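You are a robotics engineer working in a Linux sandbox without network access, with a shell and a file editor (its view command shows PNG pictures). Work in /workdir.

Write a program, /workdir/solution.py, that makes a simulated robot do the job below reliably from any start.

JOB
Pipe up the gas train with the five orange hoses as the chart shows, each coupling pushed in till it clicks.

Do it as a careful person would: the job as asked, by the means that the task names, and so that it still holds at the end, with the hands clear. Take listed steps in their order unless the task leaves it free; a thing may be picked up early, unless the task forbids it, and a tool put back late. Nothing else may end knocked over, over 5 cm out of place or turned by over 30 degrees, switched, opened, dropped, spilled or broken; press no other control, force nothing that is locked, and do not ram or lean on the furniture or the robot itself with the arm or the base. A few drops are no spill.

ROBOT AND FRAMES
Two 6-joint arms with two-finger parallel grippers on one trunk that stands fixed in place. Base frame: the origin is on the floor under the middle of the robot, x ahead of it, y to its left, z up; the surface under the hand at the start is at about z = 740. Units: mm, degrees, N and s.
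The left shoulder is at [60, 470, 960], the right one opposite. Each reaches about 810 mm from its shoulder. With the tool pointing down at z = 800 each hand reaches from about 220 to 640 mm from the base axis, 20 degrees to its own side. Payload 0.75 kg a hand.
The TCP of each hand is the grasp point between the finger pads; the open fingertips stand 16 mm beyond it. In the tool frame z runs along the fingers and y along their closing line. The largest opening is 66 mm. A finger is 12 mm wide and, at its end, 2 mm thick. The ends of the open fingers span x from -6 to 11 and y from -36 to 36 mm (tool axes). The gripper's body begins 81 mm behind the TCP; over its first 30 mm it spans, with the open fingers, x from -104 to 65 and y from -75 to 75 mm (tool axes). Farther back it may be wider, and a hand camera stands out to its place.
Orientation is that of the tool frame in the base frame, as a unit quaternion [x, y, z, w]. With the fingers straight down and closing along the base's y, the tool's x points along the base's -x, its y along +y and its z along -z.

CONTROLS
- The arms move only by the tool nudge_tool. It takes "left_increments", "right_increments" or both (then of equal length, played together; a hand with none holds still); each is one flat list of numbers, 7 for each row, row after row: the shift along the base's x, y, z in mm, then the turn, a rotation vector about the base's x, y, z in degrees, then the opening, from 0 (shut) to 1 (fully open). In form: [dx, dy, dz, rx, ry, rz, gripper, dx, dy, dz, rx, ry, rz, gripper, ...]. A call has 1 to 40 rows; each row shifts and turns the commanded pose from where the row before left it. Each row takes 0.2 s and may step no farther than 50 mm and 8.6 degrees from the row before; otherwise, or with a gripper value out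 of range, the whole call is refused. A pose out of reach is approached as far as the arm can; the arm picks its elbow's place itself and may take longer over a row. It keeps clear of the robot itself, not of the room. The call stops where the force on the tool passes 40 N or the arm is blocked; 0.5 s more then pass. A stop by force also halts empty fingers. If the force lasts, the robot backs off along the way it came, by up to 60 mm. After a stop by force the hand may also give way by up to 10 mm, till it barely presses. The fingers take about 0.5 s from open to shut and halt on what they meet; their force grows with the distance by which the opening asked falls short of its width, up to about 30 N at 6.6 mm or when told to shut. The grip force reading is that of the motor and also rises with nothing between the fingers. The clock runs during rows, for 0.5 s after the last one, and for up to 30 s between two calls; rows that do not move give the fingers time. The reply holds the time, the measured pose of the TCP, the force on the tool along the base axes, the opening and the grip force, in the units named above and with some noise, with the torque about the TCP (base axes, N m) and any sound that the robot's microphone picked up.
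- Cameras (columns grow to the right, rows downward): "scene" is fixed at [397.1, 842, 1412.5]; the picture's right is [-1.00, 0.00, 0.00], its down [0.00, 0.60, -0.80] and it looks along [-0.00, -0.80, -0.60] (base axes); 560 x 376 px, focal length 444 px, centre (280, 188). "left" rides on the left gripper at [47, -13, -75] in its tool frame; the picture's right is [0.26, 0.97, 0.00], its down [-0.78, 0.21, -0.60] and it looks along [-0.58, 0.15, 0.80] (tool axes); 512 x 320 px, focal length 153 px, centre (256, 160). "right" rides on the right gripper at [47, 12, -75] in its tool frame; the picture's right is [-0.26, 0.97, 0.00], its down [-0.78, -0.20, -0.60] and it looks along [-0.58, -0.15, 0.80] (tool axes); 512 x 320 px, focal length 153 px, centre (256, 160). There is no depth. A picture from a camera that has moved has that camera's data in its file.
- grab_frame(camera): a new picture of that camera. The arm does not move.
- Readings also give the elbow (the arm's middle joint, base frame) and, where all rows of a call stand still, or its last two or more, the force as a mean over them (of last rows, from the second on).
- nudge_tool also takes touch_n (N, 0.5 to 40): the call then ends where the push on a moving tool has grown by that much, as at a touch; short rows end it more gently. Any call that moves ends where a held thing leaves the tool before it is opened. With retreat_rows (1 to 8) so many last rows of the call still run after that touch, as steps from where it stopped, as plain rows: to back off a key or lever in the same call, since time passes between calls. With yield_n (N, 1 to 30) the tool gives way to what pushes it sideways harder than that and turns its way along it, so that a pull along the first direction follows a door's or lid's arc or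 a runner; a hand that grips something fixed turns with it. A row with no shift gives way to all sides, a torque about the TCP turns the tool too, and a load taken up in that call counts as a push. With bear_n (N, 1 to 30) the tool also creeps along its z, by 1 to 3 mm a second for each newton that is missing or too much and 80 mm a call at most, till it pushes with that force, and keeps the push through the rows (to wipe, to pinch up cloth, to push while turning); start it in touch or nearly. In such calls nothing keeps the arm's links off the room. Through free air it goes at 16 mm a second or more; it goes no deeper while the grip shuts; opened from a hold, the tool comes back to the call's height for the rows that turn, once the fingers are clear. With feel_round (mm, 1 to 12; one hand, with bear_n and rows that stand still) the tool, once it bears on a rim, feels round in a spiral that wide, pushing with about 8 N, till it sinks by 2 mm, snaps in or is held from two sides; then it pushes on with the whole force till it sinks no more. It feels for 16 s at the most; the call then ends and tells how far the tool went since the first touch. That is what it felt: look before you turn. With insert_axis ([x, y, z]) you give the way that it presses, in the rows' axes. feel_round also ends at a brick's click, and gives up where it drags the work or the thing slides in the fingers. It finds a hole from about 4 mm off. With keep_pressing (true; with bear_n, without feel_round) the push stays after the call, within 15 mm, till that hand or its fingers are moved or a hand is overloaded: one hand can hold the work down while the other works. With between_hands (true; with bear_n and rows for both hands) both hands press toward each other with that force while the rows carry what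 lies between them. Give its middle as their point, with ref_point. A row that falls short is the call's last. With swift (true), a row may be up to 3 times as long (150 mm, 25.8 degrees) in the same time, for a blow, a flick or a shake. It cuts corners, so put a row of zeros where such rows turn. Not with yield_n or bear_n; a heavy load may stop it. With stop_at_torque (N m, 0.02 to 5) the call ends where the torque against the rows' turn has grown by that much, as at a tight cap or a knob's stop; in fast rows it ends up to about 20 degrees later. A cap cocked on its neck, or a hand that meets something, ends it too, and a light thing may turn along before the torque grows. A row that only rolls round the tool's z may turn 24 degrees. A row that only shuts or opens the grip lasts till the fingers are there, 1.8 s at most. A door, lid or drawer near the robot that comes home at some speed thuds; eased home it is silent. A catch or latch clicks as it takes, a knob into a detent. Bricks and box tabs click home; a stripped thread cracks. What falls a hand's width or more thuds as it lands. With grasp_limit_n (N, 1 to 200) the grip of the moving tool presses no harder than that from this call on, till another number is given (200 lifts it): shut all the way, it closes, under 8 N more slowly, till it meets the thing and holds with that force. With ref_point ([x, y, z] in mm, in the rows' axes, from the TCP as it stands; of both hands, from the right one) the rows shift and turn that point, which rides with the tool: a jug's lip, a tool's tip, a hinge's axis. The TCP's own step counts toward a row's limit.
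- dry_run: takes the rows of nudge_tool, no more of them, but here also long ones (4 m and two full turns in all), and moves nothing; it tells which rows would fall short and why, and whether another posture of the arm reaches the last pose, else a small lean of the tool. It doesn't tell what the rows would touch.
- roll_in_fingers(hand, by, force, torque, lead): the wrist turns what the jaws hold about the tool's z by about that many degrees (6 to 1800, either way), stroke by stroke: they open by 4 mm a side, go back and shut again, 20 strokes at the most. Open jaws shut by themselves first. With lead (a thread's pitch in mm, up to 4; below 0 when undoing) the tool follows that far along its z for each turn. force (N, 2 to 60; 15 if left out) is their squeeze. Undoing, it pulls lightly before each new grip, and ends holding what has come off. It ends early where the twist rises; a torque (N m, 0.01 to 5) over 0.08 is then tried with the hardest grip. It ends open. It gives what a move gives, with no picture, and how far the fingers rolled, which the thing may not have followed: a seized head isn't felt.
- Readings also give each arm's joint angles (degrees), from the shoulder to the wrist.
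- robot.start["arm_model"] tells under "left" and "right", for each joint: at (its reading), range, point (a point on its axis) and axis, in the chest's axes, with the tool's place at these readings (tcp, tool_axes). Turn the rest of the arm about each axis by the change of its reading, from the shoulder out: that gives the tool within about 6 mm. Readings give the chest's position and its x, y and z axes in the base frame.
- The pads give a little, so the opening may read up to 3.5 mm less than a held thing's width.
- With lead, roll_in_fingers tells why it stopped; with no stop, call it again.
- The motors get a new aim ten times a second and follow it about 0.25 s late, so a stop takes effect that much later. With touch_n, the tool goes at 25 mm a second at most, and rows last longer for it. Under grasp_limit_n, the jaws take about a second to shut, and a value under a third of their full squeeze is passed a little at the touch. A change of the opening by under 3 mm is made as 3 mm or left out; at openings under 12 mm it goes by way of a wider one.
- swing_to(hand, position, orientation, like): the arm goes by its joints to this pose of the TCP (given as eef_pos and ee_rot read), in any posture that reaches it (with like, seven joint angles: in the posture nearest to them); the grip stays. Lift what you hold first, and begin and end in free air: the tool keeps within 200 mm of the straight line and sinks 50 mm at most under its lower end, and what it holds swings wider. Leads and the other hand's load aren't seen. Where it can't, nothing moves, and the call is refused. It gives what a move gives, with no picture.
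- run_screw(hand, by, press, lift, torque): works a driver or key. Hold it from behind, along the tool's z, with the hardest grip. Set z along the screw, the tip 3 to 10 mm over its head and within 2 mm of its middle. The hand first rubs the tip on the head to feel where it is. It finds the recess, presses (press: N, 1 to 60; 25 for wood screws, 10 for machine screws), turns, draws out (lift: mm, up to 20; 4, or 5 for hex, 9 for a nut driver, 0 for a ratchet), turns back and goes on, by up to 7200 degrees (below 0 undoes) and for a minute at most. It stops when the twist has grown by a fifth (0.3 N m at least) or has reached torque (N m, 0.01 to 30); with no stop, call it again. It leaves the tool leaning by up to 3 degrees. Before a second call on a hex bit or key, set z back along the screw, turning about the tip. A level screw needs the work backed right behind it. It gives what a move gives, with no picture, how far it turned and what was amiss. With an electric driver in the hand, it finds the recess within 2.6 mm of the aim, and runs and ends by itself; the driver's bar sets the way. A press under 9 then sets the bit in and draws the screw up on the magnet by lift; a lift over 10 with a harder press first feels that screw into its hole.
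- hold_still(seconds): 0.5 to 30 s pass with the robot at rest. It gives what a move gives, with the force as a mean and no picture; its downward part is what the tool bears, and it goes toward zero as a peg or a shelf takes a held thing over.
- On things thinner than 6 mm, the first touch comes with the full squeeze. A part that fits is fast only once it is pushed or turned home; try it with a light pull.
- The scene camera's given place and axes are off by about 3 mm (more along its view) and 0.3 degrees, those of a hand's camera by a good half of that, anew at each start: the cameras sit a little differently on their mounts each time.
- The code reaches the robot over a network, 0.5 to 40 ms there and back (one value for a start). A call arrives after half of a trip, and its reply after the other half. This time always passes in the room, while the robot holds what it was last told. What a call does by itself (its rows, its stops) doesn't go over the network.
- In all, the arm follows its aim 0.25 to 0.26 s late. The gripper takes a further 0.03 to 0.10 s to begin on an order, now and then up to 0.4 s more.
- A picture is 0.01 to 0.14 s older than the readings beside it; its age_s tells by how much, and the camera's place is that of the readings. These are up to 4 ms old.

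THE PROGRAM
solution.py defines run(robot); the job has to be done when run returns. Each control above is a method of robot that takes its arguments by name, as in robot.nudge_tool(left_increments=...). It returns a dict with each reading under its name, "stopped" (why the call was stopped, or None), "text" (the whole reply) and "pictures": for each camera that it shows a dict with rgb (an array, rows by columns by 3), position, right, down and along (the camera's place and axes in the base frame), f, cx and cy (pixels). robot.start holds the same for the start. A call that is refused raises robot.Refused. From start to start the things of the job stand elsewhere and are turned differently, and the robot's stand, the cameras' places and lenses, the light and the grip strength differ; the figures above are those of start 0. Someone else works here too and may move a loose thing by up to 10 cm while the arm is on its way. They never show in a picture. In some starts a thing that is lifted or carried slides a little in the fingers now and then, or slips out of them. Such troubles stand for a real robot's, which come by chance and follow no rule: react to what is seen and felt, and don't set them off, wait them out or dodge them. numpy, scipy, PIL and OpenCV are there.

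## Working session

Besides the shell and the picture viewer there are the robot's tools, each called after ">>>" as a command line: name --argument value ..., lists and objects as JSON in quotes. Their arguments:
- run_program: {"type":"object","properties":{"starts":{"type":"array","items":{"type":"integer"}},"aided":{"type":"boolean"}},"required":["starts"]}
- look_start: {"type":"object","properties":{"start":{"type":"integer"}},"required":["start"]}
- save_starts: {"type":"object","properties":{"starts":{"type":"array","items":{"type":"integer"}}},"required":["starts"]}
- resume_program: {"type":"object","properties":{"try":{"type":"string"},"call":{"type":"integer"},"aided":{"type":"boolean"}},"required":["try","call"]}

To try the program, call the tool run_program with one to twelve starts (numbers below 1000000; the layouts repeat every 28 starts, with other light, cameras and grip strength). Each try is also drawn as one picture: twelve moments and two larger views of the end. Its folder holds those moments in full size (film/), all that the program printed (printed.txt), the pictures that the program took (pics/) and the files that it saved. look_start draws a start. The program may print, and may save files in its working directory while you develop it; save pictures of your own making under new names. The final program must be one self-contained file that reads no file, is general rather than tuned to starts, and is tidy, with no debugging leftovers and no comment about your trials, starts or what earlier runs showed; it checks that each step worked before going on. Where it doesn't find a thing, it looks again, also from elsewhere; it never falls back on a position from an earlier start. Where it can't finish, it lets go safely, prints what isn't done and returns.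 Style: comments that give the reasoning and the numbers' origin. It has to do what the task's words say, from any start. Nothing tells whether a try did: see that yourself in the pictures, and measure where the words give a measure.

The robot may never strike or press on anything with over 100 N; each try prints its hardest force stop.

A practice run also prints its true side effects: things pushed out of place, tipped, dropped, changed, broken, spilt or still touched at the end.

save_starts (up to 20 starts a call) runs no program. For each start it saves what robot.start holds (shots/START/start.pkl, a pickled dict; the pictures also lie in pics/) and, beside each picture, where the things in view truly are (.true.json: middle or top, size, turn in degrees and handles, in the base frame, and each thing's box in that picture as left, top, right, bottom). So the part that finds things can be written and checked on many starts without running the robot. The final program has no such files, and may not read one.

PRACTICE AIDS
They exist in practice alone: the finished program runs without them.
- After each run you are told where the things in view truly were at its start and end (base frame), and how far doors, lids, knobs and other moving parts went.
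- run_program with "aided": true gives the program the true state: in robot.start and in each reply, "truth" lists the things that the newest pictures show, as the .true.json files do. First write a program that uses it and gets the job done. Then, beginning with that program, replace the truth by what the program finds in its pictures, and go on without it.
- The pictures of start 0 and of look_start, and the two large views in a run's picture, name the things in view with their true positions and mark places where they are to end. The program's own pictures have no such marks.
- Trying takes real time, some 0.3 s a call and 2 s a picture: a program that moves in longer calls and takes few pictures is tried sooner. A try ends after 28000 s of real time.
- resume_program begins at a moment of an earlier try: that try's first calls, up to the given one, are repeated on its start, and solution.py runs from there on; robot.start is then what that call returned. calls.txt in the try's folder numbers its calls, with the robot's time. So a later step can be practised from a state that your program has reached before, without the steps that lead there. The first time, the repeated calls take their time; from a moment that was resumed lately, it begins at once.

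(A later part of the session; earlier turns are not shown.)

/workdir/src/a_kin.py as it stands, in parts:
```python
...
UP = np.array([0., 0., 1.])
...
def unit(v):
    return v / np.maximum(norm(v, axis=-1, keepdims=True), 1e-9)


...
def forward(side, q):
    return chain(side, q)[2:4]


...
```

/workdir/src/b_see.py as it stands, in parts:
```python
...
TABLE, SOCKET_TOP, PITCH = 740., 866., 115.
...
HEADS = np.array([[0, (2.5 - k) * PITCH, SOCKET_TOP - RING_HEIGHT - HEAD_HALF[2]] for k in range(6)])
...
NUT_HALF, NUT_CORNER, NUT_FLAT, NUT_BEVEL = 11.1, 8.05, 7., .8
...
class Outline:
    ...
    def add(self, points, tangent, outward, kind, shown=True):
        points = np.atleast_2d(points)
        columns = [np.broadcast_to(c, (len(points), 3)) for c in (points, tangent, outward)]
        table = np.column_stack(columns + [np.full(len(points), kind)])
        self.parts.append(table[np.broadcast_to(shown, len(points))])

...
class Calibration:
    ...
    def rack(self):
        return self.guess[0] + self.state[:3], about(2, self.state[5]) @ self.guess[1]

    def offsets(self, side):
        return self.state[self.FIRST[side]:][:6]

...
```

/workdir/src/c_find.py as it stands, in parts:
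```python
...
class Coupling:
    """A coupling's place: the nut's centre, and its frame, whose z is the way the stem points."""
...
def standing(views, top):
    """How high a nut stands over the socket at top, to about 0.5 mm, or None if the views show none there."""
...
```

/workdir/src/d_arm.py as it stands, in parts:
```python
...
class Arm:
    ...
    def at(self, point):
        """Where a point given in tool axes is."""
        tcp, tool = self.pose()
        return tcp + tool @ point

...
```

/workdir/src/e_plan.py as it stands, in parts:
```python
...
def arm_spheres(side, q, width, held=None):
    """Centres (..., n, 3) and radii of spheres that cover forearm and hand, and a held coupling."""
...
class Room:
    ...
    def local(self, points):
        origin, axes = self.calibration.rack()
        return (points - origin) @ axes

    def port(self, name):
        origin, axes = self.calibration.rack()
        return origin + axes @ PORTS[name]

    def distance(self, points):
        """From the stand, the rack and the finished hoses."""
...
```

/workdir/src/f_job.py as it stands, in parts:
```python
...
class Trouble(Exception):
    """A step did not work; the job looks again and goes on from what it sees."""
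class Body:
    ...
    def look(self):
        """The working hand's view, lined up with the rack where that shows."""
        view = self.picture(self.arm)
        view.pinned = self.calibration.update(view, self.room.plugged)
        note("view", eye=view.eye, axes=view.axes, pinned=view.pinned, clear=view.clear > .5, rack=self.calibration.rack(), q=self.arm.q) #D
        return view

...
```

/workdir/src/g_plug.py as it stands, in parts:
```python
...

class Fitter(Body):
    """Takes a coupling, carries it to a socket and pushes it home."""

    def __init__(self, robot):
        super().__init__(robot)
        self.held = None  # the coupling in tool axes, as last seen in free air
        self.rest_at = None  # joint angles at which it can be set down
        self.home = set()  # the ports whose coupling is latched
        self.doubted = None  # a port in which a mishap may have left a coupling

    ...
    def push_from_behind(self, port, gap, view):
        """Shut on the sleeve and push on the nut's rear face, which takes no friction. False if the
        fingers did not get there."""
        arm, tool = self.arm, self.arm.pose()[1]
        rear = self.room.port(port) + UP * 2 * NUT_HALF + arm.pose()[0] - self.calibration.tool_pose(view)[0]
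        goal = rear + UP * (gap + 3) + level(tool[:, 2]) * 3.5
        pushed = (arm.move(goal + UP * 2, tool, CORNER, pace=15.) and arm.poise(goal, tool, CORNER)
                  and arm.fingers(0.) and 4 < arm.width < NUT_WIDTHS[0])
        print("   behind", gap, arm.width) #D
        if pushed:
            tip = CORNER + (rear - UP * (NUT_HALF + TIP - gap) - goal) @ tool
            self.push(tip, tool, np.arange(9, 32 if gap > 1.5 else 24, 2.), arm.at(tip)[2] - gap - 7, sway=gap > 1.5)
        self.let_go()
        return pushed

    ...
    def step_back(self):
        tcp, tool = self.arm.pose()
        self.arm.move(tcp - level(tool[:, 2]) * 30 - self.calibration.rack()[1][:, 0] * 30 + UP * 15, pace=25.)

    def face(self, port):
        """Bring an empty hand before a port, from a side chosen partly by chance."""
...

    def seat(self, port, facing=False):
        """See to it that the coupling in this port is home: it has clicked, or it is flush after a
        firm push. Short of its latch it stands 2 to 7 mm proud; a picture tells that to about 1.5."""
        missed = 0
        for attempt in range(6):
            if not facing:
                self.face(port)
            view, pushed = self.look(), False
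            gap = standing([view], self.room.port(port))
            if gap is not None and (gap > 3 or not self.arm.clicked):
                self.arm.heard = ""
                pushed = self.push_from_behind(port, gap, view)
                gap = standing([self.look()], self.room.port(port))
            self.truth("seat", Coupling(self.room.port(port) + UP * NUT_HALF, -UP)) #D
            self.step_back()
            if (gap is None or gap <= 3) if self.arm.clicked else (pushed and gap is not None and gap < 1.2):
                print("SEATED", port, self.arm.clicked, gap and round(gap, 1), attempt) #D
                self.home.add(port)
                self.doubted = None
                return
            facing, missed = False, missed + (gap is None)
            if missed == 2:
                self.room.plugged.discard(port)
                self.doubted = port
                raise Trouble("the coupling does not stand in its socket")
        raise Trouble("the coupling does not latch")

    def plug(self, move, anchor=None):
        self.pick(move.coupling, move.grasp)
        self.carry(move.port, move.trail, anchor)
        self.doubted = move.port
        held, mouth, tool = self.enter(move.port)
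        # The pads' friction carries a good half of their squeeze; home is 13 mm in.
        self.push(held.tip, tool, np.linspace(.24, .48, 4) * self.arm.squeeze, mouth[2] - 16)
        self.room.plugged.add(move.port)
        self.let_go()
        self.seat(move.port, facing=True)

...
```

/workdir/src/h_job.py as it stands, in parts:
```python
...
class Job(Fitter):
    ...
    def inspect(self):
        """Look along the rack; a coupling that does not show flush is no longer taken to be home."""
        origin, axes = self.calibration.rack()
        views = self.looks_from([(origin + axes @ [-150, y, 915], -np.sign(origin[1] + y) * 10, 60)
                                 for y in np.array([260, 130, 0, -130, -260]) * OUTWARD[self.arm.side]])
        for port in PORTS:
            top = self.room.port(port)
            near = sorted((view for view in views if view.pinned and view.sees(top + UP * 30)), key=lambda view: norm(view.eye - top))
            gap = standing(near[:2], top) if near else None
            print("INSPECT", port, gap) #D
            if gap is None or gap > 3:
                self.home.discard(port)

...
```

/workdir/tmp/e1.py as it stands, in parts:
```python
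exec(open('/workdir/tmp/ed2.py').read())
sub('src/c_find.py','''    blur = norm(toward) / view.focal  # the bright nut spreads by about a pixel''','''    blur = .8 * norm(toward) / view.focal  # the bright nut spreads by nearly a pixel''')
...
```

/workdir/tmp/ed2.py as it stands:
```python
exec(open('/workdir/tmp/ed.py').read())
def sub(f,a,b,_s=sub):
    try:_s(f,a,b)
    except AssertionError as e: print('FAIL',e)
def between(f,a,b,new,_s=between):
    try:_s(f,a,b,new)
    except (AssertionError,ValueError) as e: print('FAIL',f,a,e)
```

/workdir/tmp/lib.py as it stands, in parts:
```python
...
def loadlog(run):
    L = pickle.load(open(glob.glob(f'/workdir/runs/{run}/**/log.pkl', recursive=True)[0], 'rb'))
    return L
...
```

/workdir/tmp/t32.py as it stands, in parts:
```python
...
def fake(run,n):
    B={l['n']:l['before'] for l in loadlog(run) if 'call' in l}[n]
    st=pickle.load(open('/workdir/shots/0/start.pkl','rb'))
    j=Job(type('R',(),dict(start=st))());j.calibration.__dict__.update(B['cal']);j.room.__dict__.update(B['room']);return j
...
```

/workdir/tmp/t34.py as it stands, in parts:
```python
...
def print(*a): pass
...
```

```bash
cd /workdir && cat src/b_see.py
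```

```text
# ---------------------------------------------------------------- the things of the job

# The rack, measured in the pictures. Its frame: y along the row of vessels, x away from the
# robot, origin on the floor under its middle.
TABLE, SOCKET_TOP, PITCH = 740., 866., 115.
TABLE_DEPTH = 345.  # from the rack to the table's front edge
HEAD_HALF, HEAD_BEVEL = np.array([16., 37., 9.1]), 2.5
RING_RADIUS, RING_HEIGHT, BORE_RADIUS = 9.35, 10., 3.5
VESSELS = ["NITROGEN", "WASHER", "TRAP", "DRYER", "BUBBLER", "FLASK"]  # from +y to -y
# Hue, its tolerance and the least saturation of each vessel's head; the first is black.
HEAD_COLOURS = [None, (49, 10, .55), (358, 11, .45), (218, 16, .5), (275, 22, .35), (138, 28, .35)]
HEADS = np.array([[0, (2.5 - k) * PITCH, SOCKET_TOP - RING_HEIGHT - HEAD_HALF[2]] for k in range(6)])
PORTS = {f"{VESSELS[k]} {name}": np.array([0, HEADS[k, 1] + offset, SOCKET_TOP])
         for k, pairs in enumerate([[("OUT", 0)]] + [[("IN", 22), ("OUT", -22)]] * 3
                                   + [[("IN", 0)], [("IN", 22), ("OUT", -22)]])
         for name, offset in pairs}
# The hoses as the chart shows them.
PAIRS = [("NITROGEN OUT", "TRAP IN"), ("TRAP OUT", "WASHER IN"), ("WASHER OUT", "DRYER IN"),
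         ("DRYER OUT", "FLASK IN"), ("FLASK OUT", "BUBBLER IN")]

# A coupling. Its frame: origin in the middle of the white hex nut, z toward the stem's tip.
NUT_HALF, NUT_CORNER, NUT_FLAT, NUT_BEVEL = 11.1, 8.05, 7., .8
STEM_RADIUS, TIP = 3.3, 23.8
SLEEVE_LENGTH, SLEEVE_RADII, HOSE_RADIUS, HOSE_LENGTH = 11., (4.7, 3.9), 3.5, 320.
SPAN = HOSE_LENGTH + 2 * (SLEEVE_LENGTH + NUT_HALF)  # from nut to nut of a straight hose


# ---------------------------------------------------------------- pictures

def ramp(x, width):
    """A soft step from 0 to 1 around x = 0."""
    return np.clip(x / width + .5, 0, 1).astype(np.float32)


def balanced(rgb):
    """The picture without its camera's colour cast. Most of the room is grey, and on average
    shows with 2 per cent more red and blue than green."""
    pixels = cv2.resize(rgb, None, fx=.25, fy=.25, interpolation=cv2.INTER_AREA).reshape(-1, 3).astype(np.float32)
    pixels = np.vstack([pixels[(pixels.min(1) > 70) & (pixels.max(1) < 245)], np.ones(3)])
    gains = np.clip([1.02, 1, 1.02] / np.median(pixels / pixels[:, 1:2], 0), .85, 1.15)
    return (rgb * gains).astype(np.float32)


class View:
    """A picture with its camera's place (eye) and axes (right, down, along as columns)."""

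    def __init__(self, picture):
        self.image = balanced(picture["rgb"])
        self.size = np.array(self.image.shape[1::-1])
        self.focal, self.centre = picture["f"], np.array([picture["cx"], picture["cy"]])
        self.eye = np.array(picture["position"], float)
        self.axes = Rotation.from_matrix(np.c_[picture["right"], picture["down"], picture["along"]]).as_matrix()
        self.clear = np.ones(self.size[::-1], np.float32)  # where no finger is in the way
        smooth = cv2.GaussianBlur(self.image, (0, 0), .7) / 255
        hue, self.saturation, self.value = cv2.split(cv2.cvtColor(smooth, cv2.COLOR_RGB2HSV))
        self.red, self.pale = smooth[..., 0].copy(), smooth.min(2)
        self.orange = ramp(11 - abs(hue - 19), 3) * ramp(self.saturation - .45, .12) * (self.value > .08)
        self.heads = [ramp(.45 - self.value, .1) * ramp(.35 - self.saturation, .1)]
        for centre, spread, least in HEAD_COLOURS[1:]:
            self.heads.append(ramp(spread - abs((hue - centre + 180) % 360 - 180), 4)
                              * ramp(self.saturation - least, .12) * (self.value > .06))

    def depth(self, points):
        return (points - self.eye) @ self.axes[:, 2]

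    def project(self, points):
        local = (points - self.eye) @ self.axes
        return local[..., :2] / np.maximum(local[..., 2:], 1) * self.focal + self.centre

    def sees(self, points, border=3):
        pixels = self.project(points)
        return ((self.depth(points) > 15) & (pixels > border).all(-1) & (pixels < self.size - border).all(-1)
                & (sample(self.clear, pixels) > .5))

    def ray(self, pixels):
        flat = (np.asarray(pixels) - self.centre) / self.focal
        return unit(np.concatenate([flat, np.ones_like(flat[..., :1])], -1) @ self.axes.T)


def sample(image, pixels):
    """Image values at pixels of any shape (..., 2); zero outside the picture."""
    flat = (pixels.reshape(-1, 2) - .5).astype(np.float32)
    count = len(flat)
    flat = np.resize(flat, (count // 1024 + 1, 1024, 2))
    values = cv2.remap(image, flat, None, cv2.INTER_LINEAR)
    return values.reshape((-1,) + image.shape[2:])[:count].reshape(pixels.shape[:-1] + image.shape[2:])


class Outline:
    """Points on a model's visible edges, each with its tangent, outward direction and kind."""

    def __init__(self):
        self.parts = []

    def add(self, points, tangent, outward, kind, shown=True):
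        points = np.atleast_2d(points)
        columns = [np.broadcast_to(c, (len(points), 3)) for c in (points, tangent, outward)]
        table = np.column_stack(columns + [np.full(len(points), kind)])
        self.parts.append(table[np.broadcast_to(shown, len(points))])

    def arrays(self):
        table = np.vstack(self.parts)
        return table[:, :3], table[:, 3:6], table[:, 6:9], table[:, 9].astype(int)


def fit_edges(views, model, origin, axes, pivot, prior, schedule, x=np.zeros(6)):
    """Shift and turn (about pivot) a model till its outline lies on the pictures' edges.

    Each outline point weighs all edges within reach of it, the nearer and stronger the more; the
    schedule narrows reach and tolerance (pixels) step by step. prior is the covariance of the six
    numbers sought. Returns them, their information matrix and each kind's share of found edges.
    """
    hold = np.linalg.inv(prior)
    for reach, tolerance in schedule:
        spin = turn(x[3:])
        at, frame = pivot + x[:3] + spin @ (origin - pivot), spin @ axes
        rows = [edge_candidates(view, model, at, frame, pivot + x[:3], reach, tolerance > 2) for view in views]
        jac, offsets, strength, kinds = [np.concatenate(column) for column in zip(*rows)]
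        step = np.zeros(6)
        for _ in range(6):
            weight = strength * np.exp(-.5 * ((offsets - (jac @ step)[:, None]) / tolerance)**2)
            total = weight.sum(1)
            target = (weight * offsets).sum(1) / (total + 1e-9)
            trust = total / (total + .15) / (3 * tolerance**2)  # neighbouring points err alike
            information = jac.T @ (jac * trust[:, None])
            step = np.linalg.solve(information + hold, jac.T @ (trust * target) - hold @ x)
        x = x + step
    return x, information, kinds, np.minimum(total, 1)


def edge_candidates(view, model, origin, axes, pivot, reach, coarse):
    """For each outline point: how it moves across its edge with the model, and the places and
    strengths of the picture's edges on the line across."""
    points, tangents, outward, kinds = model.outline((view.eye - origin) @ axes, coarse)
    points = origin + points @ axes.T
    shown = view.sees(points)
    points, tangents, outward, kinds = points[shown], tangents[shown] @ axes.T, outward[shown] @ axes.T, kinds[shown]
    pixels = view.project(points)
    along = unit(view.project(points + .1 * tangents) - pixels)
    across = along[:, ::-1] * [-1, 1]
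    across *= np.sign(((view.project(points + .1 * outward) - pixels) * across).sum(1))[:, None]
    offsets = np.arange(-reach - 2, reach + 2.1, .5)
    line = pixels[:, None] + offsets[:, None] * across[:, None]
    colour = sum(sample(view.image, line + s * along[:, None]) for s in (-.8, 0, .8)) / 3
    change = colour[:, 5:-3] - colour[:, 3:-5]
    contrast = norm(change, axis=2) / (colour[:, 4:-4].mean(2) + 25)
    before, after = np.roll(contrast, 1, 1), np.roll(contrast, -1, 1)
    peak = (contrast >= before) & (contrast > after)
    peak[:, [0, -1]] = False
    places = offsets[4:-4] + peak * .25 * (after - before) / np.maximum(2 * contrast - before - after, 1e-6)
    strength = peak * model.likely(view, kinds, line, change.sum(2)) * contrast**2 / (contrast**2 + model.FAINT**2)
    normal = across @ view.axes[:, :2].T - np.outer((across * (pixels - view.centre)).sum(1) / view.focal, view.axes[:, 2])
    normal *= (view.focal / view.depth(points))[:, None]
    return np.c_[normal, np.cross(points - pivot, normal)], places, strength, kinds


class RackModel:
    """The heads' outlines (kinds 0 to 5, by head) and the socket rings."""
    RING_FOOT, BORE, RING = 10, 20, 21  # a ring's foot lies on head number kind - RING_FOOT
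    FAINT = .12  # an edge with this change of colour per pixel counts half

    def __init__(self, plugged=()):
        self.plugged = plugged

    def outline(self, eye, coarse):
        edges, inner = Outline(), HEAD_HALF - HEAD_BEVEL
        for k, centre in enumerate(HEADS):
            seen_from = eye - centre
            for axis, count in enumerate((5, 14, 4)):
                i, j = (axis + 1) % 3, (axis + 2) % 3
                for si, sj in ((1, 1), (1, -1), (-1, 1), (-1, -1)):
                    if (seen_from[i] * si > HEAD_HALF[i]) == (seen_from[j] * sj > HEAD_HALF[j]):
                        continue  # an edge is on the outline where just one of its faces shows
                    p = np.zeros((count, 3))
                    p[:, axis] = np.linspace(-1, 1, count) * (HEAD_HALF[axis] - 3.5)
                    p[:, i], p[:, j] = si * inner[i], sj * inner[j]
                    out = unit(np.cross(np.eye(3)[axis], p - seen_from))
                    out *= np.sign(out[:, i] * si + out[:, j] * sj)[:, None]
                    edges.add(centre + p + out * HEAD_BEVEL, np.eye(3)[axis], out, k)
        angles = np.arange(16) * np.pi / 8
        radial = np.c_[np.cos(angles), np.sin(angles), 0 * angles]
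        tangent = np.cross(UP, radial)
        for name, centre in ({} if coarse else PORTS).items():
            seen_from = eye - centre
            toward = level(seen_from)
            front, free = radial @ toward, name not in self.plugged
            edges.add(centre + radial * BORE_RADIUS, tangent, radial, self.BORE, free and seen_from[2] > .2 * norm(seen_from))
            edges.add(centre + radial * RING_RADIUS - UP * RING_HEIGHT, tangent, radial,
                      self.RING_FOOT + VESSELS.index(name.split()[0]), (front > .2) & (seen_from[2] > 0))
            edges.add(centre + radial * (RING_RADIUS - .3) - UP * .3, tangent, radial, self.RING,
                      (front < -.1) & (free and seen_from[2] > 0))
            sine = min(RING_RADIUS / norm(seen_from[:2]), 1)
            for s in (1, -1):
                out = s * np.cross(UP, toward) * np.sqrt(1 - sine**2) + toward * sine
                edges.add(centre + out * RING_RADIUS - np.outer([.25, .45, .65, .85], UP) * RING_HEIGHT, UP, out, self.RING)
        arrays = edges.arrays()
        shown = ~self.hidden(eye, arrays[0])
        return [a[shown] for a in arrays]

    @staticmethod
    def hidden(eye, points):
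        """Which points have a head or a ring between them and the eye."""
        sight = eye - points
        sight[abs(sight) < 1e-6] = 1e-6
        near, far = [(HEADS[:, None] + s * (HEAD_HALF - 1) - points) / sight for s in (-1, 1)]
        enter, leave = np.minimum(near, far).max(2), np.maximum(near, far).min(2)
        by_head = ((leave > enter) & (enter > 0) & (enter < 1)).any(0)
        off = points[:, :2] - np.array(list(PORTS.values()))[:, None, :2]
        length = (sight[:, :2]**2).sum(1)
        nearest = -(off * sight[:, :2]).sum(2) / length
        half = np.sqrt(np.maximum((RING_RADIUS + .7)**2 - ((off + nearest[..., None] * sight[:, :2])**2).sum(2), 0) / length)
        low, high = np.sort([(z - points[:, 2]) / sight[:, 2] for z in (SOCKET_TOP - RING_HEIGHT, SOCKET_TOP + .7)], 0)
        enter, leave = np.maximum(nearest - half, low), np.minimum(nearest + half, high)
        return by_head | ((leave > enter) & (enter > 0) & (norm(off, axis=2) > RING_RADIUS + 1)).any(0)

    def likely(self, view, kinds, line, brightening):
        """A head's edge has its colour on one side only; black, and a bore, are the darker side."""
        colour = np.zeros(line.shape[:2])
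        for k, mask in enumerate(view.heads):
            rows = (kinds == k) | (kinds == self.RING_FOOT + k)
            colour[rows] = sample(mask, line[rows])
        inside, outside, kinds = colour[:, :-8], colour[:, 8:], kinds[:, None]
        return np.select([kinds == 0, kinds < self.RING_FOOT, kinds == self.RING_FOOT, kinds < self.BORE, kinds == self.BORE],
                         [inside * (brightening > 0), inside * (1 - outside), outside * (brightening < 0),
                          outside * (1 - inside), brightening > 0], 1.)


def head_points():
    """Points on the top and front of each head, shape (6, n, 3)."""
    top = [[x, y, HEAD_HALF[2]] for x in (-12, 12) for y in (-32, -16, 0, 16, 32)]
    front = [[-HEAD_HALF[0], y, 0] for y in (-32, 0, 32)]
    return HEADS[:, None] + np.array(top + front)


def find_rack(views):
    """The rack's origin and axes that put the most heads on their colours.

    The chart's labels have the same colours but not the heads' spacing. The masks are widened by
    the 12 mm or so that an uncalibrated hand camera errs by.
    """
    step, best = 4., (-1,)
    xs, ys = np.arange(300, 801, step), np.arange(-750, 751, step)
    grid = np.stack(np.broadcast_arrays(xs[:, None], ys, SOCKET_TOP - RING_HEIGHT - 3), -1)
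    maps = np.zeros((5,) + grid.shape[:2], np.float32)
    for view in views:
        pixels, shown = view.project(grid), view.sees(grid)
        for k in range(5):
            mask = sample(view.heads[k + 1], pixels) * shown
            inside = cv2.blur(mask, (17, 9))
            maps[k] += cv2.GaussianBlur(np.clip(inside - 1.3 * cv2.blur(mask, (41, 33)), 0, .4), (0, 0), 2) / .4
    for yaw in np.arange(-30, 31, 1.5) * DEG:
        total = 0
        for k in range(5):
            dx, dy = about(2, yaw)[:2, 1] * HEADS[k + 1, 1] / step
            total = total + np.sqrt(cv2.warpAffine(maps[k], np.array([[1, 0, -dy], [0, 1, -dx]]), maps[k].shape[::-1]))
        i, j = np.unravel_index(total.argmax(), total.shape)
        best = max(best, (total[i, j], xs[i], ys[j], yaw))
    return np.array([best[1], best[2], 0.]), about(2, best[3])


def rough_turn(view, origin, axes):
    """The turn of the rack about the camera, up to 9 degrees a way, that best puts the coloured
    heads on their colours and the gaps between them off these."""
    heads = origin + head_points()[1:] @ axes.T
    around = origin + (HEADS[1:, None] + [[0, 52, 0], [0, -52, 0], [32, 0, 14], [-30, 0, -12]]) @ axes.T
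    masks = [cv2.GaussianBlur(mask, (0, 0), 2) for mask in view.heads[1:]]
    best = np.zeros(3)
    for span, step in ((9, 1.5), (1, .5)):
        ticks = np.arange(-span, span + .1, step) * DEG
        turns = best + np.stack(np.meshgrid(ticks, ticks, ticks), -1).reshape(-1, 3)
        spins, score = turn(turns).transpose(0, 2, 1), -(norm(turns, axis=1) / (15 * DEG))**2
        for mask, on, off in zip(masks, heads, around):
            for points, weight in ((on, 1), (off, -.5)):
                score += weight * sample(mask, view.project(view.eye + (points - view.eye) @ spins)).mean(1)
        best = turns[score.argmax()]
    return best


# ---------------------------------------------------------------- calibration

# One finger's hull in tool axes, y counted outward from its pad; measured from its silhouettes.
FINGER = np.array([[-6, .5, 16], [9.5, .5, 16], [9.5, 3, 16], [16, 22, -27], [20, 37, -36], [22, 38, -50],
                   [24, 36, -68], [15, 5, -68], [-20, 7, -60]])


class Calibration:
    """A Kalman filter for where the rack stands and how each arm truly sits.

    The motors' readings miss the hand by degrees, but nearly all of that is a fixed offset on each
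    joint, and the rest the camera's seat. Every picture of the rack refines these.
    State: the rack's shift and turn (6), then for each arm its joint offsets (6) and its camera's
    shift and turn in tool axes (6).
    """
    FIRST = {"left": 6, "right": 18}
    SCATTER = np.diag([.4] * 3 + [.12 * DEG] * 3)**2  # what changes from posture to posture

    def __init__(self, start):
        self.mounts = {}
        for side in self.FIRST:
            view = View(start["pictures"][side])
            tool = Rotation.from_quat(start[side + "_ee_rot"]).as_matrix()
            self.mounts[side] = (view.eye - start[side + "_eef_pos"]) @ tool, tool.T @ view.axes
        self.begin(np.zeros(3), np.eye(3))

    def begin(self, origin, axes):
        self.guess, self.state = (origin, axes), np.zeros(30)
        arm = [*np.array([.7, .5, .5, 2.5, 2.5, 2.5]) * DEG, 1.5, 1.5, 1.5, *[.2 * DEG] * 3]
        self.cov = np.diag([30, 30, .01, 1e-4, 1e-4, 4 * DEG] + arm + arm)**2

    def rack(self):
        return self.guess[0] + self.state[:3], about(2, self.state[5]) @ self.guess[1]

    def offsets(self, side):
        return self.state[self.FIRST[side]:][:6]

    def mount(self, side):
        """The camera's place and axes in tool axes."""
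        seat = self.state[self.FIRST[side] + 6:][:6]
        return self.mounts[side][0] + seat[:3], turn(seat[3:]) @ self.mounts[side][1]

    def adopt(self, view, side, q, width):
        """Note which hand took a fresh picture, at which read joint angles, and what its fingers hide."""
        tool = view.axes @ self.mounts[side][1].T
        view.side, view.q = side, follow(side, q, view.eye - tool @ self.mounts[side][0], tool, 2.)
        view.eye, view.axes = self.mount(side)
        hidden = np.zeros(view.size[::-1], np.uint8)
        for s in (1, -1):
            corners = view.project((FINGER + [0, width / 2, 0]) * [1, s, 1])
            cv2.fillConvexPoly(hidden, cv2.convexHull(corners.round().astype(np.int32)), 1)
        view.clear = 1 - hidden.astype(np.float32)
        self.place(view)

    def place(self, view):
        """Put the view's camera where the filter expects it."""
        tcp, tool = forward(view.side, view.q + self.offsets(view.side))
        eye, axes = self.mount(view.side)
        view.eye, view.axes = tcp + tool @ eye, tool @ axes

    def tool_pose(self, view):
        eye, axes = self.mount(view.side)
        tool = view.axes @ axes.T
        return view.eye - tool @ eye, tool

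    def effect(self, view):
        """How the state moves the rack as this camera sees it: shift and turn about the eye."""
        first, q = self.FIRST[view.side], view.q + self.offsets(view.side)
        effect = np.zeros((6, 30))
        effect[:, :6] = np.eye(6)
        effect[:3, 5] = np.cross(UP, view.eye - self.rack()[0])
        effect[:, first:first + 6] = -jacobian(view.side, q, view.eye)
        effect[:, first + 6:first + 12] = -np.kron(np.eye(2), forward(view.side, q)[1])
        return effect

    def update(self, view, plugged=()):
        """Fit the rack in a view, learn from it and correct the view's pose. False if not seen."""
        self.place(view)
        effect, (origin, axes) = self.effect(view), self.rack()
        expected = effect @ self.cov @ effect.T + self.SCATTER
        schedule, first = [(4, 1.5), (3, .8), (2, .5)], np.zeros(6)
        if np.trace(expected[3:, 3:]) > (1.2 * DEG)**2 or np.trace(expected[:3, :3]) > 6**2:
            first[3:] = rough_turn(view, origin, axes)
            schedule = [(14, 7), (10, 4), (8, 3)] + schedule
        else:
            schedule = [(6, 2.5)] + schedule
        x, information, kinds, found = fit_edges([view], RackModel(plugged), origin, axes, view.eye,
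                                                 expected, schedule, first)
        hold, heads = np.linalg.inv(expected), found[kinds < 6]
        view.fit = heads.mean() if len(heads) else 0, len(heads), found.sum(), x @ hold @ x #D
        if len(heads) < 8 or heads.mean() < .36 or found.sum() < 20 or x @ hold @ x > 40:
            return False
        gain = self.cov @ effect.T @ hold
        self.state = self.state + gain @ x
        self.cov = self.cov - gain @ (expected - np.linalg.inv(hold + information)) @ gain.T
        seen_at, seen_axes = view.eye + x[:3] + turn(x[3:]) @ (origin - view.eye), turn(x[3:]) @ axes
        origin, axes = self.rack()
        view.eye, view.axes = origin + axes @ (seen_axes.T @ (view.eye - seen_at)), axes @ seen_axes.T @ view.axes
        return True
```

```bash
cd /workdir && mkdir -p bak_025 && cp src/*.py bak_025/ && cat > tmp/p1.py <<'EOF'
exec(open('/workdir/tmp/ed2.py').read())
f='src/g_plug.py'
sub(f,'''        self.home = set()  # the ports whose coupling is latched
''','''        self.latched, self.home = set(), set()  # the ports that have clicked, and those also seen to be flush
''')
between(f,'    def seat(self, port, facing=False):','    def plug(self, move','''    def seat(self, port, facing=False):
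        """See to it that the coupling in this port is home: it has clicked and is flush, or it has
        stayed flush under two firm pushes. Short of its latch it stands 1 to 7 mm proud."""
        top, missed, pushes = self.room.port(port), 0, 0
        for _ in range(6):
            if not facing:
                self.face(port)
            view = self.look()
            gap = standing([view], top)
            if gap is not None and (gap > FLUSH or not (self.arm.clicked or port in self.latched)):
                self.arm.heard = ""
                self.latched.discard(port)
                pushes += self.push_from_behind(port, gap, view)
                gap = standing([self.look()], top)
            self.truth("seat", Coupling(top + UP * NUT_HALF, -UP)) #D
            self.step_back()
            if self.arm.clicked:
                self.latched.add(port)
            if self.arm.clicked if gap is None else gap <= FLUSH and (port in self.latched or pushes > 1):
                print("SEATED", port, self.arm.clicked, gap and round(gap, 1), _) #D
                self.home.add(port)
                self.doubted = None
                return
            facing, missed = False, missed + (gap is None)
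            if missed == 2:
                self.room.plugged.discard(port)
                self.latched.discard(port)
                self.doubted = port
                raise Trouble("the coupling does not stand in its socket")
        raise Trouble("the coupling does not latch")

''')
sub(f,'np.arange(9, 32 if gap > 1.5 else 24, 2.), arm.at(tip)[2] - gap - 7, sway=gap > 1.5)','np.arange(9, 32, 2.), arm.at(tip)[2] - gap - 7, sway=gap > .7)')
sub(f,'''class Fitter(Body):''','''FLUSH = 1.8  # a nut that is home reads within 1.1 mm of its socket's ring


class Fitter(Body):''')
sub('src/h_job.py','if gap is None or gap > 3:','if gap is None or gap > FLUSH:')
EOF
python tmp/p1.py; cat tmp/ed.py; sed -n '/def seat/,/def relay/p' src/g_plug.py | tail -22; cat tmp/t38.py tmp/t32.py tmp/lib.py
```

```text
def sub(f,a,b):
    f='/workdir/src/'+f if '/' not in f else f
    s=open(f).read(); assert s.count(a)==1,(f,a,s.count(a)); open(f,'w').write(s.replace(a,b))
def between(f,a,b,new):
    """replace from the start of a up to (not including) b; b=None: to the end"""
    f='/workdir/src/'+f if '/' not in f else f
    s=open(f).read(); assert s.count(a)==1,(f,a,s.count(a)); i=s.index(a); j=len(s) if b is None else s.index(b,i+1)
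    open(f,'w').write(s[:i]+new+s[j:])
                self.doubted = None
                return
            facing, missed = False, missed + (gap is None)
            if missed == 2:
                self.room.plugged.discard(port)
                self.latched.discard(port)
                self.doubted = port
                raise Trouble("the coupling does not stand in its socket")
        raise Trouble("the coupling does not latch")

    def plug(self, move, anchor=None):
        self.pick(move.coupling, move.grasp)
        self.carry(move.port, move.trail, anchor)
        self.doubted = move.port
        held, mouth, tool = self.enter(move.port)
        # The pads' friction carries a good half of their squeeze; home is 13 mm in.
        self.push(held.tip, tool, np.linspace(.24, .48, 4) * self.arm.squeeze, mouth[2] - 16)
        self.room.plugged.add(move.port)
        self.let_go()
        self.seat(move.port, facing=True)

    def relay(self, move):
exec(open('/workdir/tmp/lib.py').read())
run,a,b=sys.argv[1],int(sys.argv[2]),int(sys.argv[3])
for l in loadlog(run):
    if 'call' in l and a<=l['n']<=b and l['call']!='grab_frame':
        r=l['r'];B=l['before'];s=B['side'];rows=np.array(l['kw'].get(s+'_increments',[0]*7)).reshape(-1,7)
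        extra=[t for t in r['text'].splitlines() if not any(k in t for k in ('left_','right_','time','chest','stops so far'))]
        print(l['n'],l['call'][:5],s[0],len(rows),'d',rows[:,:3].sum(0).round(0),'pos',r[s+'_eef_pos'],'F',r.get(s+'_mean force',r[s+'_ft_force']),'w',r[s+'_grip_width'],'q',np.delete(r[s+'_joint angles'],2).round(0),' '.join(extra)[:150])
exec(open('/workdir/tmp/lib.py').read())
def fake(run,n):
    B={l['n']:l['before'] for l in loadlog(run) if 'call' in l}[n]
    st=pickle.load(open('/workdir/shots/0/start.pkl','rb'))
    j=Job(type('R',(),dict(start=st))());j.calibration.__dict__.update(B['cal']);j.room.__dict__.update(B['room']);return j
if __name__=='__main__' and len(sys.argv)==1:
  for run in ('024_start26','024_start17','024_start25'):
    j=fake(run,28);R=j.room;print(run,j.calibration.rack()[0])
    for pair in PAIRS:
        out=[]
        for plugged in (set(),{p for q in PAIRS if q!=pair for p in q}):
            R.plugged=plugged
            for port in pair:
                o=[]
                for trail in (138,None,-138):
                    best=min((best_seat(op,op[1][op[0].argmin()],trail and trail*DEG)[0],s) for s in SHOULDER for sl in (60,72) for op in [seats(R,s,in_hand(sl*DEG),port)] if len(op[0]))
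                    o.append('%.1f%s'%(best[0],best[1][0]))
                out.append(' '.join(o))
        print('  ',str(pair).ljust(32),' | '.join(out))
  S=pickle.load(open('/workdir/tmp/sv.pkl','rb'))
  for s in S:
    if s['run']=='024_start26':
        j=fake(s['run'],s['n']);j.survey=lambda a:[unpack(d) for d in s['views']];t=time.time()
        m=j.first_end([p for p in PAIRS if not j.room.plugged>=set(p)]);print(m.cost,m.port,m.coupling.centre,m.grasp.side,m.trail,m.rest and forward(m.rest.side,m.rest.q)[0],time.time()-t)
import pickle, glob, sys, os, time, json
from PIL import Image
for _f in sorted(glob.glob('/workdir/src/*.py')): exec(compile(open(_f).read(), _f, 'exec'))
np.set_printoptions(precision=2, suppress=True, linewidth=190)
def loadlog(run):
    L = pickle.load(open(glob.glob(f'/workdir/runs/{run}/**/log.pkl', recursive=True)[0], 'rb'))
    return L
def pic(entry):
    c, p = next(iter(entry['r']['pictures'].items())); p = dict(p); p['rgb'] = cv2.imdecode(p['png'], 1); return c, p
def montage(ims, cols, out):
    h = max(i.shape[0] for i in ims); w = max(i.shape[1] for i in ims); rows = (len(ims) + cols - 1) // cols
    M = np.zeros((rows * h, cols * w, 3), np.uint8)
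    for k, i in enumerate(ims): M[k // cols * h:k // cols * h + i.shape[0], k % cols * w:k % cols * w + i.shape[1]] = i
    Image.fromarray(M).save(out)
def dots(view, P, s=2, col=(0, 255, 0), im=None, r=1):
    if im is None: im = cv2.resize(np.clip(view.image,0,255).astype(np.uint8), None, fx=s, fy=s, interpolation=cv2.INTER_CUBIC)
    for p in view.project(np.atleast_2d(P)) * s:
        if abs(p).max() < 5000: cv2.circle(im, (int(p[0]), int(p[1])), r, col, -1)
    return im
def calibrated(run):
    L=loadlog(run);rk=[l for l in L if l.get('note')=='rack'][0];last=None
    st=pickle.load(open('/workdir/shots/%s/start.pkl'%(int(run.split('start')[1])%28),'rb'))
    C=Calibration(st);C.begin(rk['o'],rk['R']);V=[]
    for l in L:
        if l.get('call')=='grab_frame':
            c,p=pic(l);v=View(p);q=np.array(last[c+'_joint angles'])[[0,1,3,4,5,6]]*DEG*JOINT_SIGN[c]
            C.adopt(v,c,q,last[c+'_grip_width']);C.update(v);V.append(v)
        elif 'call' in l: last=l['r']
    for v in V: C.place(v)
    return C,V
def true_couplings(s):
    T={}
    for f in glob.glob(f'/workdir/shots/{s}/pics/*.true.json'):
        for t in json.load(open(f))['things']:
            if t['name']=='hose coupling': T[tuple(t['centre'])]=t
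    return list(T.values())
def views_of(run):
    """list of views, with .n call number, .truth, .notes (following notes)"""
    V=[];L=loadlog(run)
    for l in L:
        if l.get('call')=='grab_frame':
            c,p=pic(l);v=View(p);v.n=l['n'];v.cam=c;v.truth=l['r'].get('truth');v.notes=[];v.rack=None;V.append(v)
        elif l.get('note')=='view':
            v.eye,v.axes,v.pinned,v.clear,v.rack=l['eye'],l['axes'],l['pinned'],l['clear'].astype(np.float32),l['rack']
        elif 'note' in l and V: v.notes.append(l)
    return V
def show(run,ns,cols=3,s=1):
    L={l['n']:l for l in loadlog(run) if l.get('call')=='grab_frame'}
    ns=[n for n in L if ns[0]<=n<=ns[1]] if isinstance(ns,tuple) else list(L)[ns:] if isinstance(ns,int) else ns
    ims=[]
    for n in ns:
        im=cv2.resize(pic(L[n])[1]['rgb'],None,fx=s,fy=s,interpolation=cv2.INTER_CUBIC);cv2.putText(im,str(n),(5,im.shape[0]-8),0,.6,(0,255,0),2);ims.append(im)
    montage(ims,cols,'/workdir/tmp/a.png')
def packed_views(run):
    """light records of the views of a run"""
    V=[]
    for l in loadlog(run):
        if l.get('call')=='grab_frame':
            c,p=next(iter(l['r']['pictures'].items()));V.append(dict(p=p,n=l['n'],cam=c,truth=l['r'].get('truth'),notes=[],rack=None,before=l['before']))
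        elif l.get('note')=='view': V[-1].update(eye=l['eye'],axes=l['axes'],pinned=l['pinned'],clear=np.packbits(l['clear']),rack=l['rack'])
        elif 'note' in l and V: V[-1]['notes'].append(l)
    return V
def unpack(d):
    p=dict(d['p']);p['rgb']=cv2.imdecode(p['png'],1);v=View(p);v.n,v.cam,v.truth,v.rack=d['n'],d['cam'],d['truth'],d['rack']
    if 'eye' in d: v.eye,v.axes,v.pinned=d['eye'],d['axes'],d['pinned'];v.clear=np.unpackbits(d['clear'])[:v.clear.size].reshape(v.clear.shape).astype(np.float32)
    return v
def true_hoses(truths):
    H={}
    for T in truths:
        cur=None
        for t in T or []:
            if t['name']=='gas hose':
                cur=next((h for h in H.values() if norm(np.array(h['centre'])-t['centre'])<6),None)
                if cur is None: cur=H[len(H)]=dict(t,ends=[])
            elif t['name']=='hose coupling' and cur is not None:
                if min(norm(np.array(c)-t['centre']) for c in cur['corners'])<45 and not any(norm(np.array(e['centre'])-t['centre'])<8 for e in cur['ends']): cur['ends'].append(t)
    return list(H.values())
```

```bash
cd /workdir && grep -n -E "^\[(48[0-9]|49[0-9])\]" runs/025_start8/out.txt | cut -c1-220; echo; grep -n -E "^\[(23[0-9]|24[0-3]|25[0-9]|260)\]" runs/025_start13/out.txt | cut -c1-220
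```

```text
275:[482] found [(0.97, [([495.0, 259.0, 748.0], 0.84, 0.6), ([449.0, -100.0, 748.0], 0.83, 2.6)]), (0.81, [([621.0, 90.0, 825.0], 0.34, 17.5)]), (0.14, [([650.0, -17.0, 868.0], 0.34, 23.4)])]
276:[482] MOVE WASHER OUT  left cost 6.3 [494.5 259.  747.7] [ 0.2  1.  -0.1] -138 [-37.7  45.7  83.2  31.   59.6  40.4]
277:[485]    refind 0.77 [1.23, 1.17] [ 0.2  0.9 -1.1] [ 0.1  1.  -0. ] [ 0.2  1.  -0.1]
278:[485]       true pick [483.0, 260.0, 747.0] seen-true [11.7 -0.2  0. ] tilt true 90 seen 90
279:[487]    refind 0.77 [1.23, 1.17] [-0.1 -0.3 -0.1] [0.1 1.  0. ] [ 0.1  1.  -0. ]
280:[487]       true pick [483.0, 260.0, 747.0] seen-true [11.6 -0.4  0. ] tilt true 90 seen 90
281:[490]    refind 0.77 [1.25, 1.18] [ 0.4  0.2 -0.4] [0.1 1.  0. ] [0.1 1.  0. ]
282:[490]       true pick [483.0, 260.0, 747.0] seen-true [12.  -0.3  0. ] tilt true 90 seen 90
283:[493]    closed 9.2 [ 4.9 -1.6 24.8] slant 60.2
284:[493] Looking again: the nut is not between the fingers

134:[232] found [(0.95, [([331.0, 160.0, 752.0], 0.91, 1.2), ([472.0, -172.0, 747.0], 0.78, 1.7)]), (0.96, [([359.0, -4.0, 751.0], 0.86, 2.9), ([418.0, 352.0, 747.0], 0.82, 4.2)]), (0.97, [([504.0, 423.0, 747.0], 0.76, 0
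135:[232] MOVE NITROGEN OUT  left cost 3.0 [442.7  67.2 754. ] [-0.1 -1.  -0. ] 138 [-37.2  45.9  81.8 -36.4  42.9 -95.9]
136:[234]    refind 0.76 [1.16, 1.1, 1.15] [ 3.4 -2.  -0.3] [-0.1 -1.  -0. ] [-0.1 -1.  -0. ]
137:[234]       true pick [447.0, 68.0, 747.0] seen-true [-1.  -2.8  6.7] tilt true 90 seen 88
138:[236]    refind 0.77 [1.12, 1.06, 1.23] [-1.1 -2.5 -7. ] [-0.1 -1.   0. ] [-0.1 -1.  -0. ]
139:[236]       true pick [447.0, 68.0, 747.0] seen-true [-2.1 -5.4  0. ] tilt true 90 seen 90
140:[239]    refind 0.77 [1.24, 1.18] [ 0.5  0.2 -0.5] [-0.1 -1.  -0. ] [-0.1 -1.   0. ]
141:[239]       true pick [447.0, 68.0, 747.0] seen-true [-1.6 -5.2  0. ] tilt true 90 seen 90
142:[240] STOP left stopped in row 2 (left hand): the force on the tool passed its limit at 40 N (the readings are from after the stop); the commanded pose is now the measured one ['stops so far: 1, the hardest at 40 N',
143:[241] Looking again: the hand was stopped while reaching
144:[252] found [(0.96, [([331.0, 160.0, 750.0], 0.89, 1.7), ([472.0, -172.0, 747.0], 0.79, 2.6)]), (0.96, [([358.0, -3.0, 753.0], 0.84, 2.8), ([418.0, 352.0, 747.0], 0.77, 3.3)]), (0.94, [([445.0, 64.0, 748.0], 0.76, 2.
145:[252] MOVE DRYER OUT  left cost 5.6 [503.4 423.2 747. ] [ 0.2  1.  -0.1] -138 [-7.4 36.7 96.8  2.4 46.5 91.7]
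146:[255]    refind 0.76 [1.03, 0.97] [ 0.8 -1.   0.8] [ 0.1  1.  -0. ] [ 0.2  1.  -0.1]
147:[255]       true pick [502.0, 427.0, 747.0] seen-true [ 2.3 -4.7  0. ] tilt true 90 seen 90
148:[257]    refind 0.75 [1.05, 0.99] [0.3 0.5 1. ] [ 0.1  1.  -0. ] [ 0.1  1.  -0. ]
149:[257]       true pick [502.0, 427.0, 747.0] seen-true [ 2.5 -4.3  0. ] tilt true 90 seen 90
150:[259] STOP left None ['stops so far: 1, the hardest at 40 N'] [-13.4  -6.7 -22.1]
151:[260] Looking again: the hand was stopped while reaching
```

```bash
cd /workdir && python tmp/t38.py 025_start8 483 494; echo; python tmp/t38.py 025_start13 233 241; echo; python tmp/t38.py 025_start13 253 260
cat > tmp/t39.py <<'EOF'
exec(open('/workdir/tmp/t32.py').read().split("if __name__")[0])
def where(run,n):
    L={l['n']:l for l in loadlog(run) if 'call' in l}
    B=L[n+1]['before'];j=fake(run,n+1);s=B['side'];q=B['arms'][s]['read']+j.calibration.offsets(s)
    c,r=arm_spheres(s,q,B['arms'][s]['width']);R=j.room
    g=R.distance(c)-r;tcp,tool=forward(s,q)
    print(run,n,'tcp local',R.local(tcp).round(0),'tool z',(tool[:,2]@j.calibration.rack()[1]).round(2),'x',(tool[:,0]@j.calibration.rack()[1]).round(2),sorted(R.plugged))
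    for k in np.argsort(g)[:4]: print('   sphere',k,((c[k]-tcp)@tool).round(0),r[k],'local',R.local(c[k]).round(0),'gap %.1f'%g[k])
    print('   lowest',[(int(k),round(c[k,2]-r[k]-TABLE,1)) for k in np.argsort(c[:,2]-r)[:8]])
    print('   torque',L[n]['r'][s+'_torque'],'F',L[n]['r'][s+'_ft_force'])
if __name__=='__main__':
  for run,n in (('025_start8',488),('025_start8',491),('025_start13',238),('025_start13',258)): where(run,n)
EOF
python tmp/t39.py
```

```text
483 nudge r 9 d [ -66. -193.   18.] pos [297.8, -402.0, 1064.4] F [4.0, 2.3, 2.0] w 66.0 q [ 11. -32. 120.   6.  76. -19.] right joints allow a turn about the tool's z of: [190.0, -150.0]
484 nudge l 15 d [ 181. -165. -260.] pos [472.8, 240.5, 803.1] F [-3.83, 3.64, 1.25] w 28.9 q [ 40.  41.  82. -29.  68. -39.] left joints allow a turn about the tool's z of: [130.0, -210.0]
486 nudge l 3 d [  9.  18. -31.] pos [482.2, 255.5, 771.0] F [-4.8, 4.1, 1.8] w 28.9 q [ 39.  48.  79. -33.  70. -35.] left joints allow a turn about the tool's z of: [140.0, -210.0]
488 nudge l 2 d [  2.   3. -10.] pos [483.1, 254.5, 769.9] F [-20.3, 8.9, 16.5] w 28.9 q [ 40.  48.  79. -33.  70. -34.] left joints allow a turn about the tool's z of: [140.0, -210.0]
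489 nudge l 2 d [-5.  3. -8.] pos [483.4, 254.3, 769.4] F [-14.3, 5.2, 20.4] w 28.9 q [ 39.  48.  79. -33.  69. -34.] left joints allow a turn about the tool's z of: [140.0, -210.0]
491 nudge l 2 d [ 5. -3.  3.] pos [483.0, 253.5, 769.1] F [-25.1, 11.1, 19.2] w 28.9 q [ 39.  48.  79. -33.  70. -34.] left joints allow a turn about the tool's z of: [140.0, -210.0]
492 nudge l 2 d [-0.  1. -2.] pos [483.1, 253.2, 769.0] F [-26.8, 13.5, 23.0] w 28.9 q [ 40.  48.  79. -33.  70. -34.] left joints allow a turn about the tool's z of: [140.0, -210.0]
493 nudge l 4 d [0. 0. 0.] pos [482.8, 253.0, 769.4] F [-23.97, 10.68, 23.6] w 9.2 q [ 40.  48.  79. -33.  70. -34.] left joints allow a turn about the tool's z of: [140.0, -210.0]
494 nudge l 4 d [0. 0. 0.] pos [482.9, 252.9, 769.3] F [-24.14, 11.0, 22.78] w 29.1 q [ 40.  48.  79. -33.  70. -34.] left joints allow a turn about the tool's z of: [140.0, -210.0]

233 nudge l 16 d [  76. -111. -241.] pos [446.2, 100.7, 801.5] F [-5.24, 3.45, 1.69] w 28.7 q [35. 40. 84. 32. 47. 99.] left joints allow a turn about the tool's z of: [270.0, -70.0]
235 nudge l 3 d [ -2. -20. -30.] pos [447.1, 83.7, 770.8] F [-2.8, 2.3, 2.1] w 28.7 q [37. 46. 80. 33. 46. 96.] left joints allow a turn about the tool's z of: [270.0, -80.0]
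237 nudge l 2 d [ -4.  -8. -18.] pos [445.9, 79.6, 761.1] F [-17.7, 14.6, 16.5] w 28.7 q [37. 47. 80. 36. 45. 95.] left joints allow a turn about the tool's z of: [270.0, -80.0]
238 nudge l 2 d [-1. -1. -5.] pos [446.3, 79.0, 761.6] F [-22.9, 19.8, 23.5] w 28.7 q [37. 47. 80. 36. 45. 95.] left joints allow a turn about the tool's z of: [260.0, -80.0]
240 nudge l 2 d [ 0.  0. -0.] pos [445.5, 78.9, 762.1] F [-5.6, 3.0, 5.2] w 28.7 q [37. 47. 80. 37. 45. 95.] left joints allow a turn about the tool's z of: [270.0, -80.0] stopped in row 2 (left hand): the force on the tool passed its limit at 40 N (the readi
241 swing l 1 d [0 0 0] pos [445.4, 78.9, 762.2] F [-3.0, 2.7, 2.9] w 28.7 q [37. 47. 80. 37. 45. 95.] 

253 nudge r 9 d [ -54. -169.   12.] pos [317.5, -399.9, 1071.6] F [2.9, 1.5, 1.5] w 66.1 q [ 13. -31. 119.   4.  71. -22.] right joints allow a turn about the tool's z of: [190.0, -150.0]
254 nudge l 14 d [ 196.   13. -267.] pos [499.2, 422.0, 797.1] F [-5.79, 0.83, 1.11] w 28.7 q [  8.  32.  96.  -5.  53. -89.] left joints allow a turn about the tool's z of: [80.0, -260.0]
256 nudge l 3 d [  3.  -4. -30.] pos [504.9, 422.6, 770.5] F [-5.0, 2.4, 4.1] w 28.7 q [ 10.  36.  96. -13.  49. -78.] left joints allow a turn about the tool's z of: [90.0, -250.0]
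258 nudge l 2 d [ -6.   1. -16.] pos [509.1, 424.9, 768.6] F [-10.5, 5.3, 19.6] w 28.7 q [ 10.  36.  96. -14.  48. -78.] left joints allow a turn about the tool's z of: [90.0, -250.0]
259 nudge l 2 d [-3. -0. -5.] pos [509.4, 425.2, 768.6] F [-15.3, 7.1, 25.5] w 28.7 q [ 10.  36.  96. -14.  48. -78.] left joints allow a turn about the tool's z of: [90.0, -250.0]
260 swing l 1 d [0 0 0] pos [509.1, 425.2, 768.7] F [-2.5, 0.4, 1.9] w 28.7 q [ 10.  36.  96. -14.  48. -78.] 
025_start8 488 tcp local [-76. 336. 767.] tool z [ 0.22  0.48 -0.85] x [-0.    0.87  0.49] ['BUBBLER IN', 'DRYER OUT', 'FLASK IN', 'FLASK OUT', 'NITROGEN OUT', 'TRAP IN', 'TRAP OUT', 'WASHER IN']
   sphere 5 [  2.  32. -50.] 20.0 local [-56. 310. 817.] gap 5.1
   sphere 12 [ -0.  58. -96.] 19.0 local [-41. 283. 860.] gap 6.1
   sphere 0 [-3. 17. 13.] 3.0 local [-57. 338. 758.] gap 13.9
   sphere 1 [ 6. 17. 13.] 3.0 local [-57. 346. 762.] gap 17.2
   lowest [(6, np.float64(8.2)), (7, np.float64(12.9)), (0, np.float64(14.7)), (8, np.float64(17.1)), (1, np.float64(19.4)), (9, np.float64(21.0)), (2, np.float64(24.2)), (3, np.float64(28.1))]
   torque [-1.29, -1.96, -0.66] F [-20.3, 8.9, 16.5]
025_start8 491 tcp local [-77. 335. 766.] tool z [ 0.22  0.47 -0.85] x [-0.    0.87  0.49] ['BUBBLER IN', 'DRYER OUT', 'FLASK IN', 'FLASK OUT', 'NITROGEN OUT', 'TRAP IN', 'TRAP OUT', 'WASHER IN']
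   sphere 5 [  2.  32. -50.] 20.0 local [-56. 309. 816.] gap 5.0
   sphere 12 [  0.  58. -96.] 19.0 local [-41. 283. 859.] gap 6.3
   sphere 0 [-3. 17. 13.] 3.0 local [-57. 337. 757.] gap 13.5
   sphere 1 [ 6. 17. 13.] 3.0 local [-57. 345. 762.] gap 16.6
   lowest [(6, np.float64(7.4)), (7, np.float64(12.0)), (0, np.float64(14.0)), (8, np.float64(16.3)), (1, np.float64(18.6)), (9, np.float64(20.2)), (2, np.float64(23.5)), (3, np.float64(27.4))]
   torque [-1.82, -2.69, -0.87] F [-25.1, 11.1, 19.2]
025_start13 238 tcp local [-104.   19.  767.] tool z [-0.06 -0.5  -0.86] x [-0.1  -0.86  0.5 ] ['BUBBLER IN', 'FLASK OUT', 'TRAP OUT', 'WASHER IN']
   sphere 13 [  0. -58. -96.] 19.0 local [-41.  60. 850.] gap 5.8
   sphere 11 [  2. -32. -50.] 20.0 local [-69.  39. 811.] gap 16.8
   sphere 15 [  0. -25. -96.] 25.0 local [-74.  64. 850.] gap 21.2
   sphere 17 [ -82.    0. -102.] 28.0 local [-90. 140. 814.] gap 32.6
   lowest [(6, np.float64(11.3)), (0, np.float64(11.4)), (7, np.float64(16.1)), (1, np.float64(16.2)), (8, np.float64(20.6)), (2, np.float64(20.7)), (9, np.float64(24.7)), (3, np.float64(24.8))]
   torque [-0.04, -3.12, 2.62] F [-22.9, 19.8, 23.5]
025_start13 258 tcp local [-49. 365. 769.] tool z [ 0.04  0.13 -0.99] x [0.12 0.98 0.14] ['BUBBLER IN', 'FLASK OUT', 'TRAP OUT', 'WASHER IN']
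   sphere 14 [ -0.  25. -96.] 25.0 local [-28. 349. 865.] gap 3.7
   sphere 12 [  0.  58. -96.] 19.0 local [  5. 345. 866.] gap 3.9
   sphere 5 [  2.  32. -50.] 20.0 local [-18. 356. 820.] gap 12.1
   sphere 0 [-3. 17. 13.] 3.0 local [-32. 362. 756.] gap 12.2
   lowest [(6, np.float64(12.5)), (0, np.float64(13.4)), (7, np.float64(13.9)), (1, np.float64(14.7)), (8, np.float64(22.7)), (2, np.float64(23.6)), (9, np.float64(23.8)), (3, np.float64(24.7))]
   torque [-1.33, -1.82, -0.19] F [-10.5, 5.3, 19.6]
```

```bash
cd /workdir && cat > tmp/t40.py <<'EOF'
exec(open('/workdir/tmp/t39.py').read().split("if __name__")[0])
for run,n,base in (('025_start8',492,486),('025_start8',488,486),('025_start13',238,235),('025_start13',259,256),('025_start13',258,256)):
    L={l['n']:l for l in loadlog(run) if 'call' in l}
    B=L[n+1]['before'];j=fake(run,n+1);s=B['side'];q=B['arms'][s]['read']+j.calibration.offsets(s)
    tcp,tool=forward(s,q);rt=forward(s,B['arms'][s]['read'])[1]
    F=np.array(L[n]['r'][s+'_ft_force'])-L[base]['r'][s+'_ft_force'];T=(np.array(L[n]['r'][s+'_torque'])-L[base]['r'][s+'_torque'])*1000
    F,T=F@rt,T@rt;p=np.cross(F,T)/(F@F)
    print(run,n,'F tool',F.round(1),'pitch',(T@F/(F@F)).round(1))
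    for lam in np.arange(-120,121,15):
        pt=p+unit(F)*lam;w=tcp+tool@pt;d=j.room.distance(w)
        if d<25: print('    ',pt.round(0),'local',j.room.local(w).round(0),'d %.1f'%d)
    # nearest head points in tool axes
    o,A=j.calibration.rack()
    g=np.array([[x,y,z] for x in np.linspace(-16,16,9) for y in np.linspace(-37,37,38) for z in (-9.1,0,9.1)])
    P=((o+(HEADS[:,None]+g).reshape(-1,3)@A.T)-tcp)@tool
    k=(abs(P[:,1])<78)&(P[:,2]<-76)&(P[:,2]>-125)&(abs(P[:,0])<50)
    P=P[k];print(P[np.argsort(abs(P[:,1])+.3*abs(P[:,0]))[:6]].round(0))
EOF
python tmp/t40.py
```

```text
Traceback (most recent call last):
  File "/workdir/tmp/t40.py", line 1, in <module>
    exec(open('/workdir/tmp/t39.py').read().split("if __name__")[0])
    ~~~~^^^^^^^^^^^^^^^^^^^^^^^^^^^^^^^^^^^^^^^^^^^^^^^^^^^^^^^^^^^^
  File "<string>", line 1
    exec(open('/workdir/tmp/t32.py').read().split("
                                                  ^
SyntaxError: unterminated string literal (detected at line 1)
```

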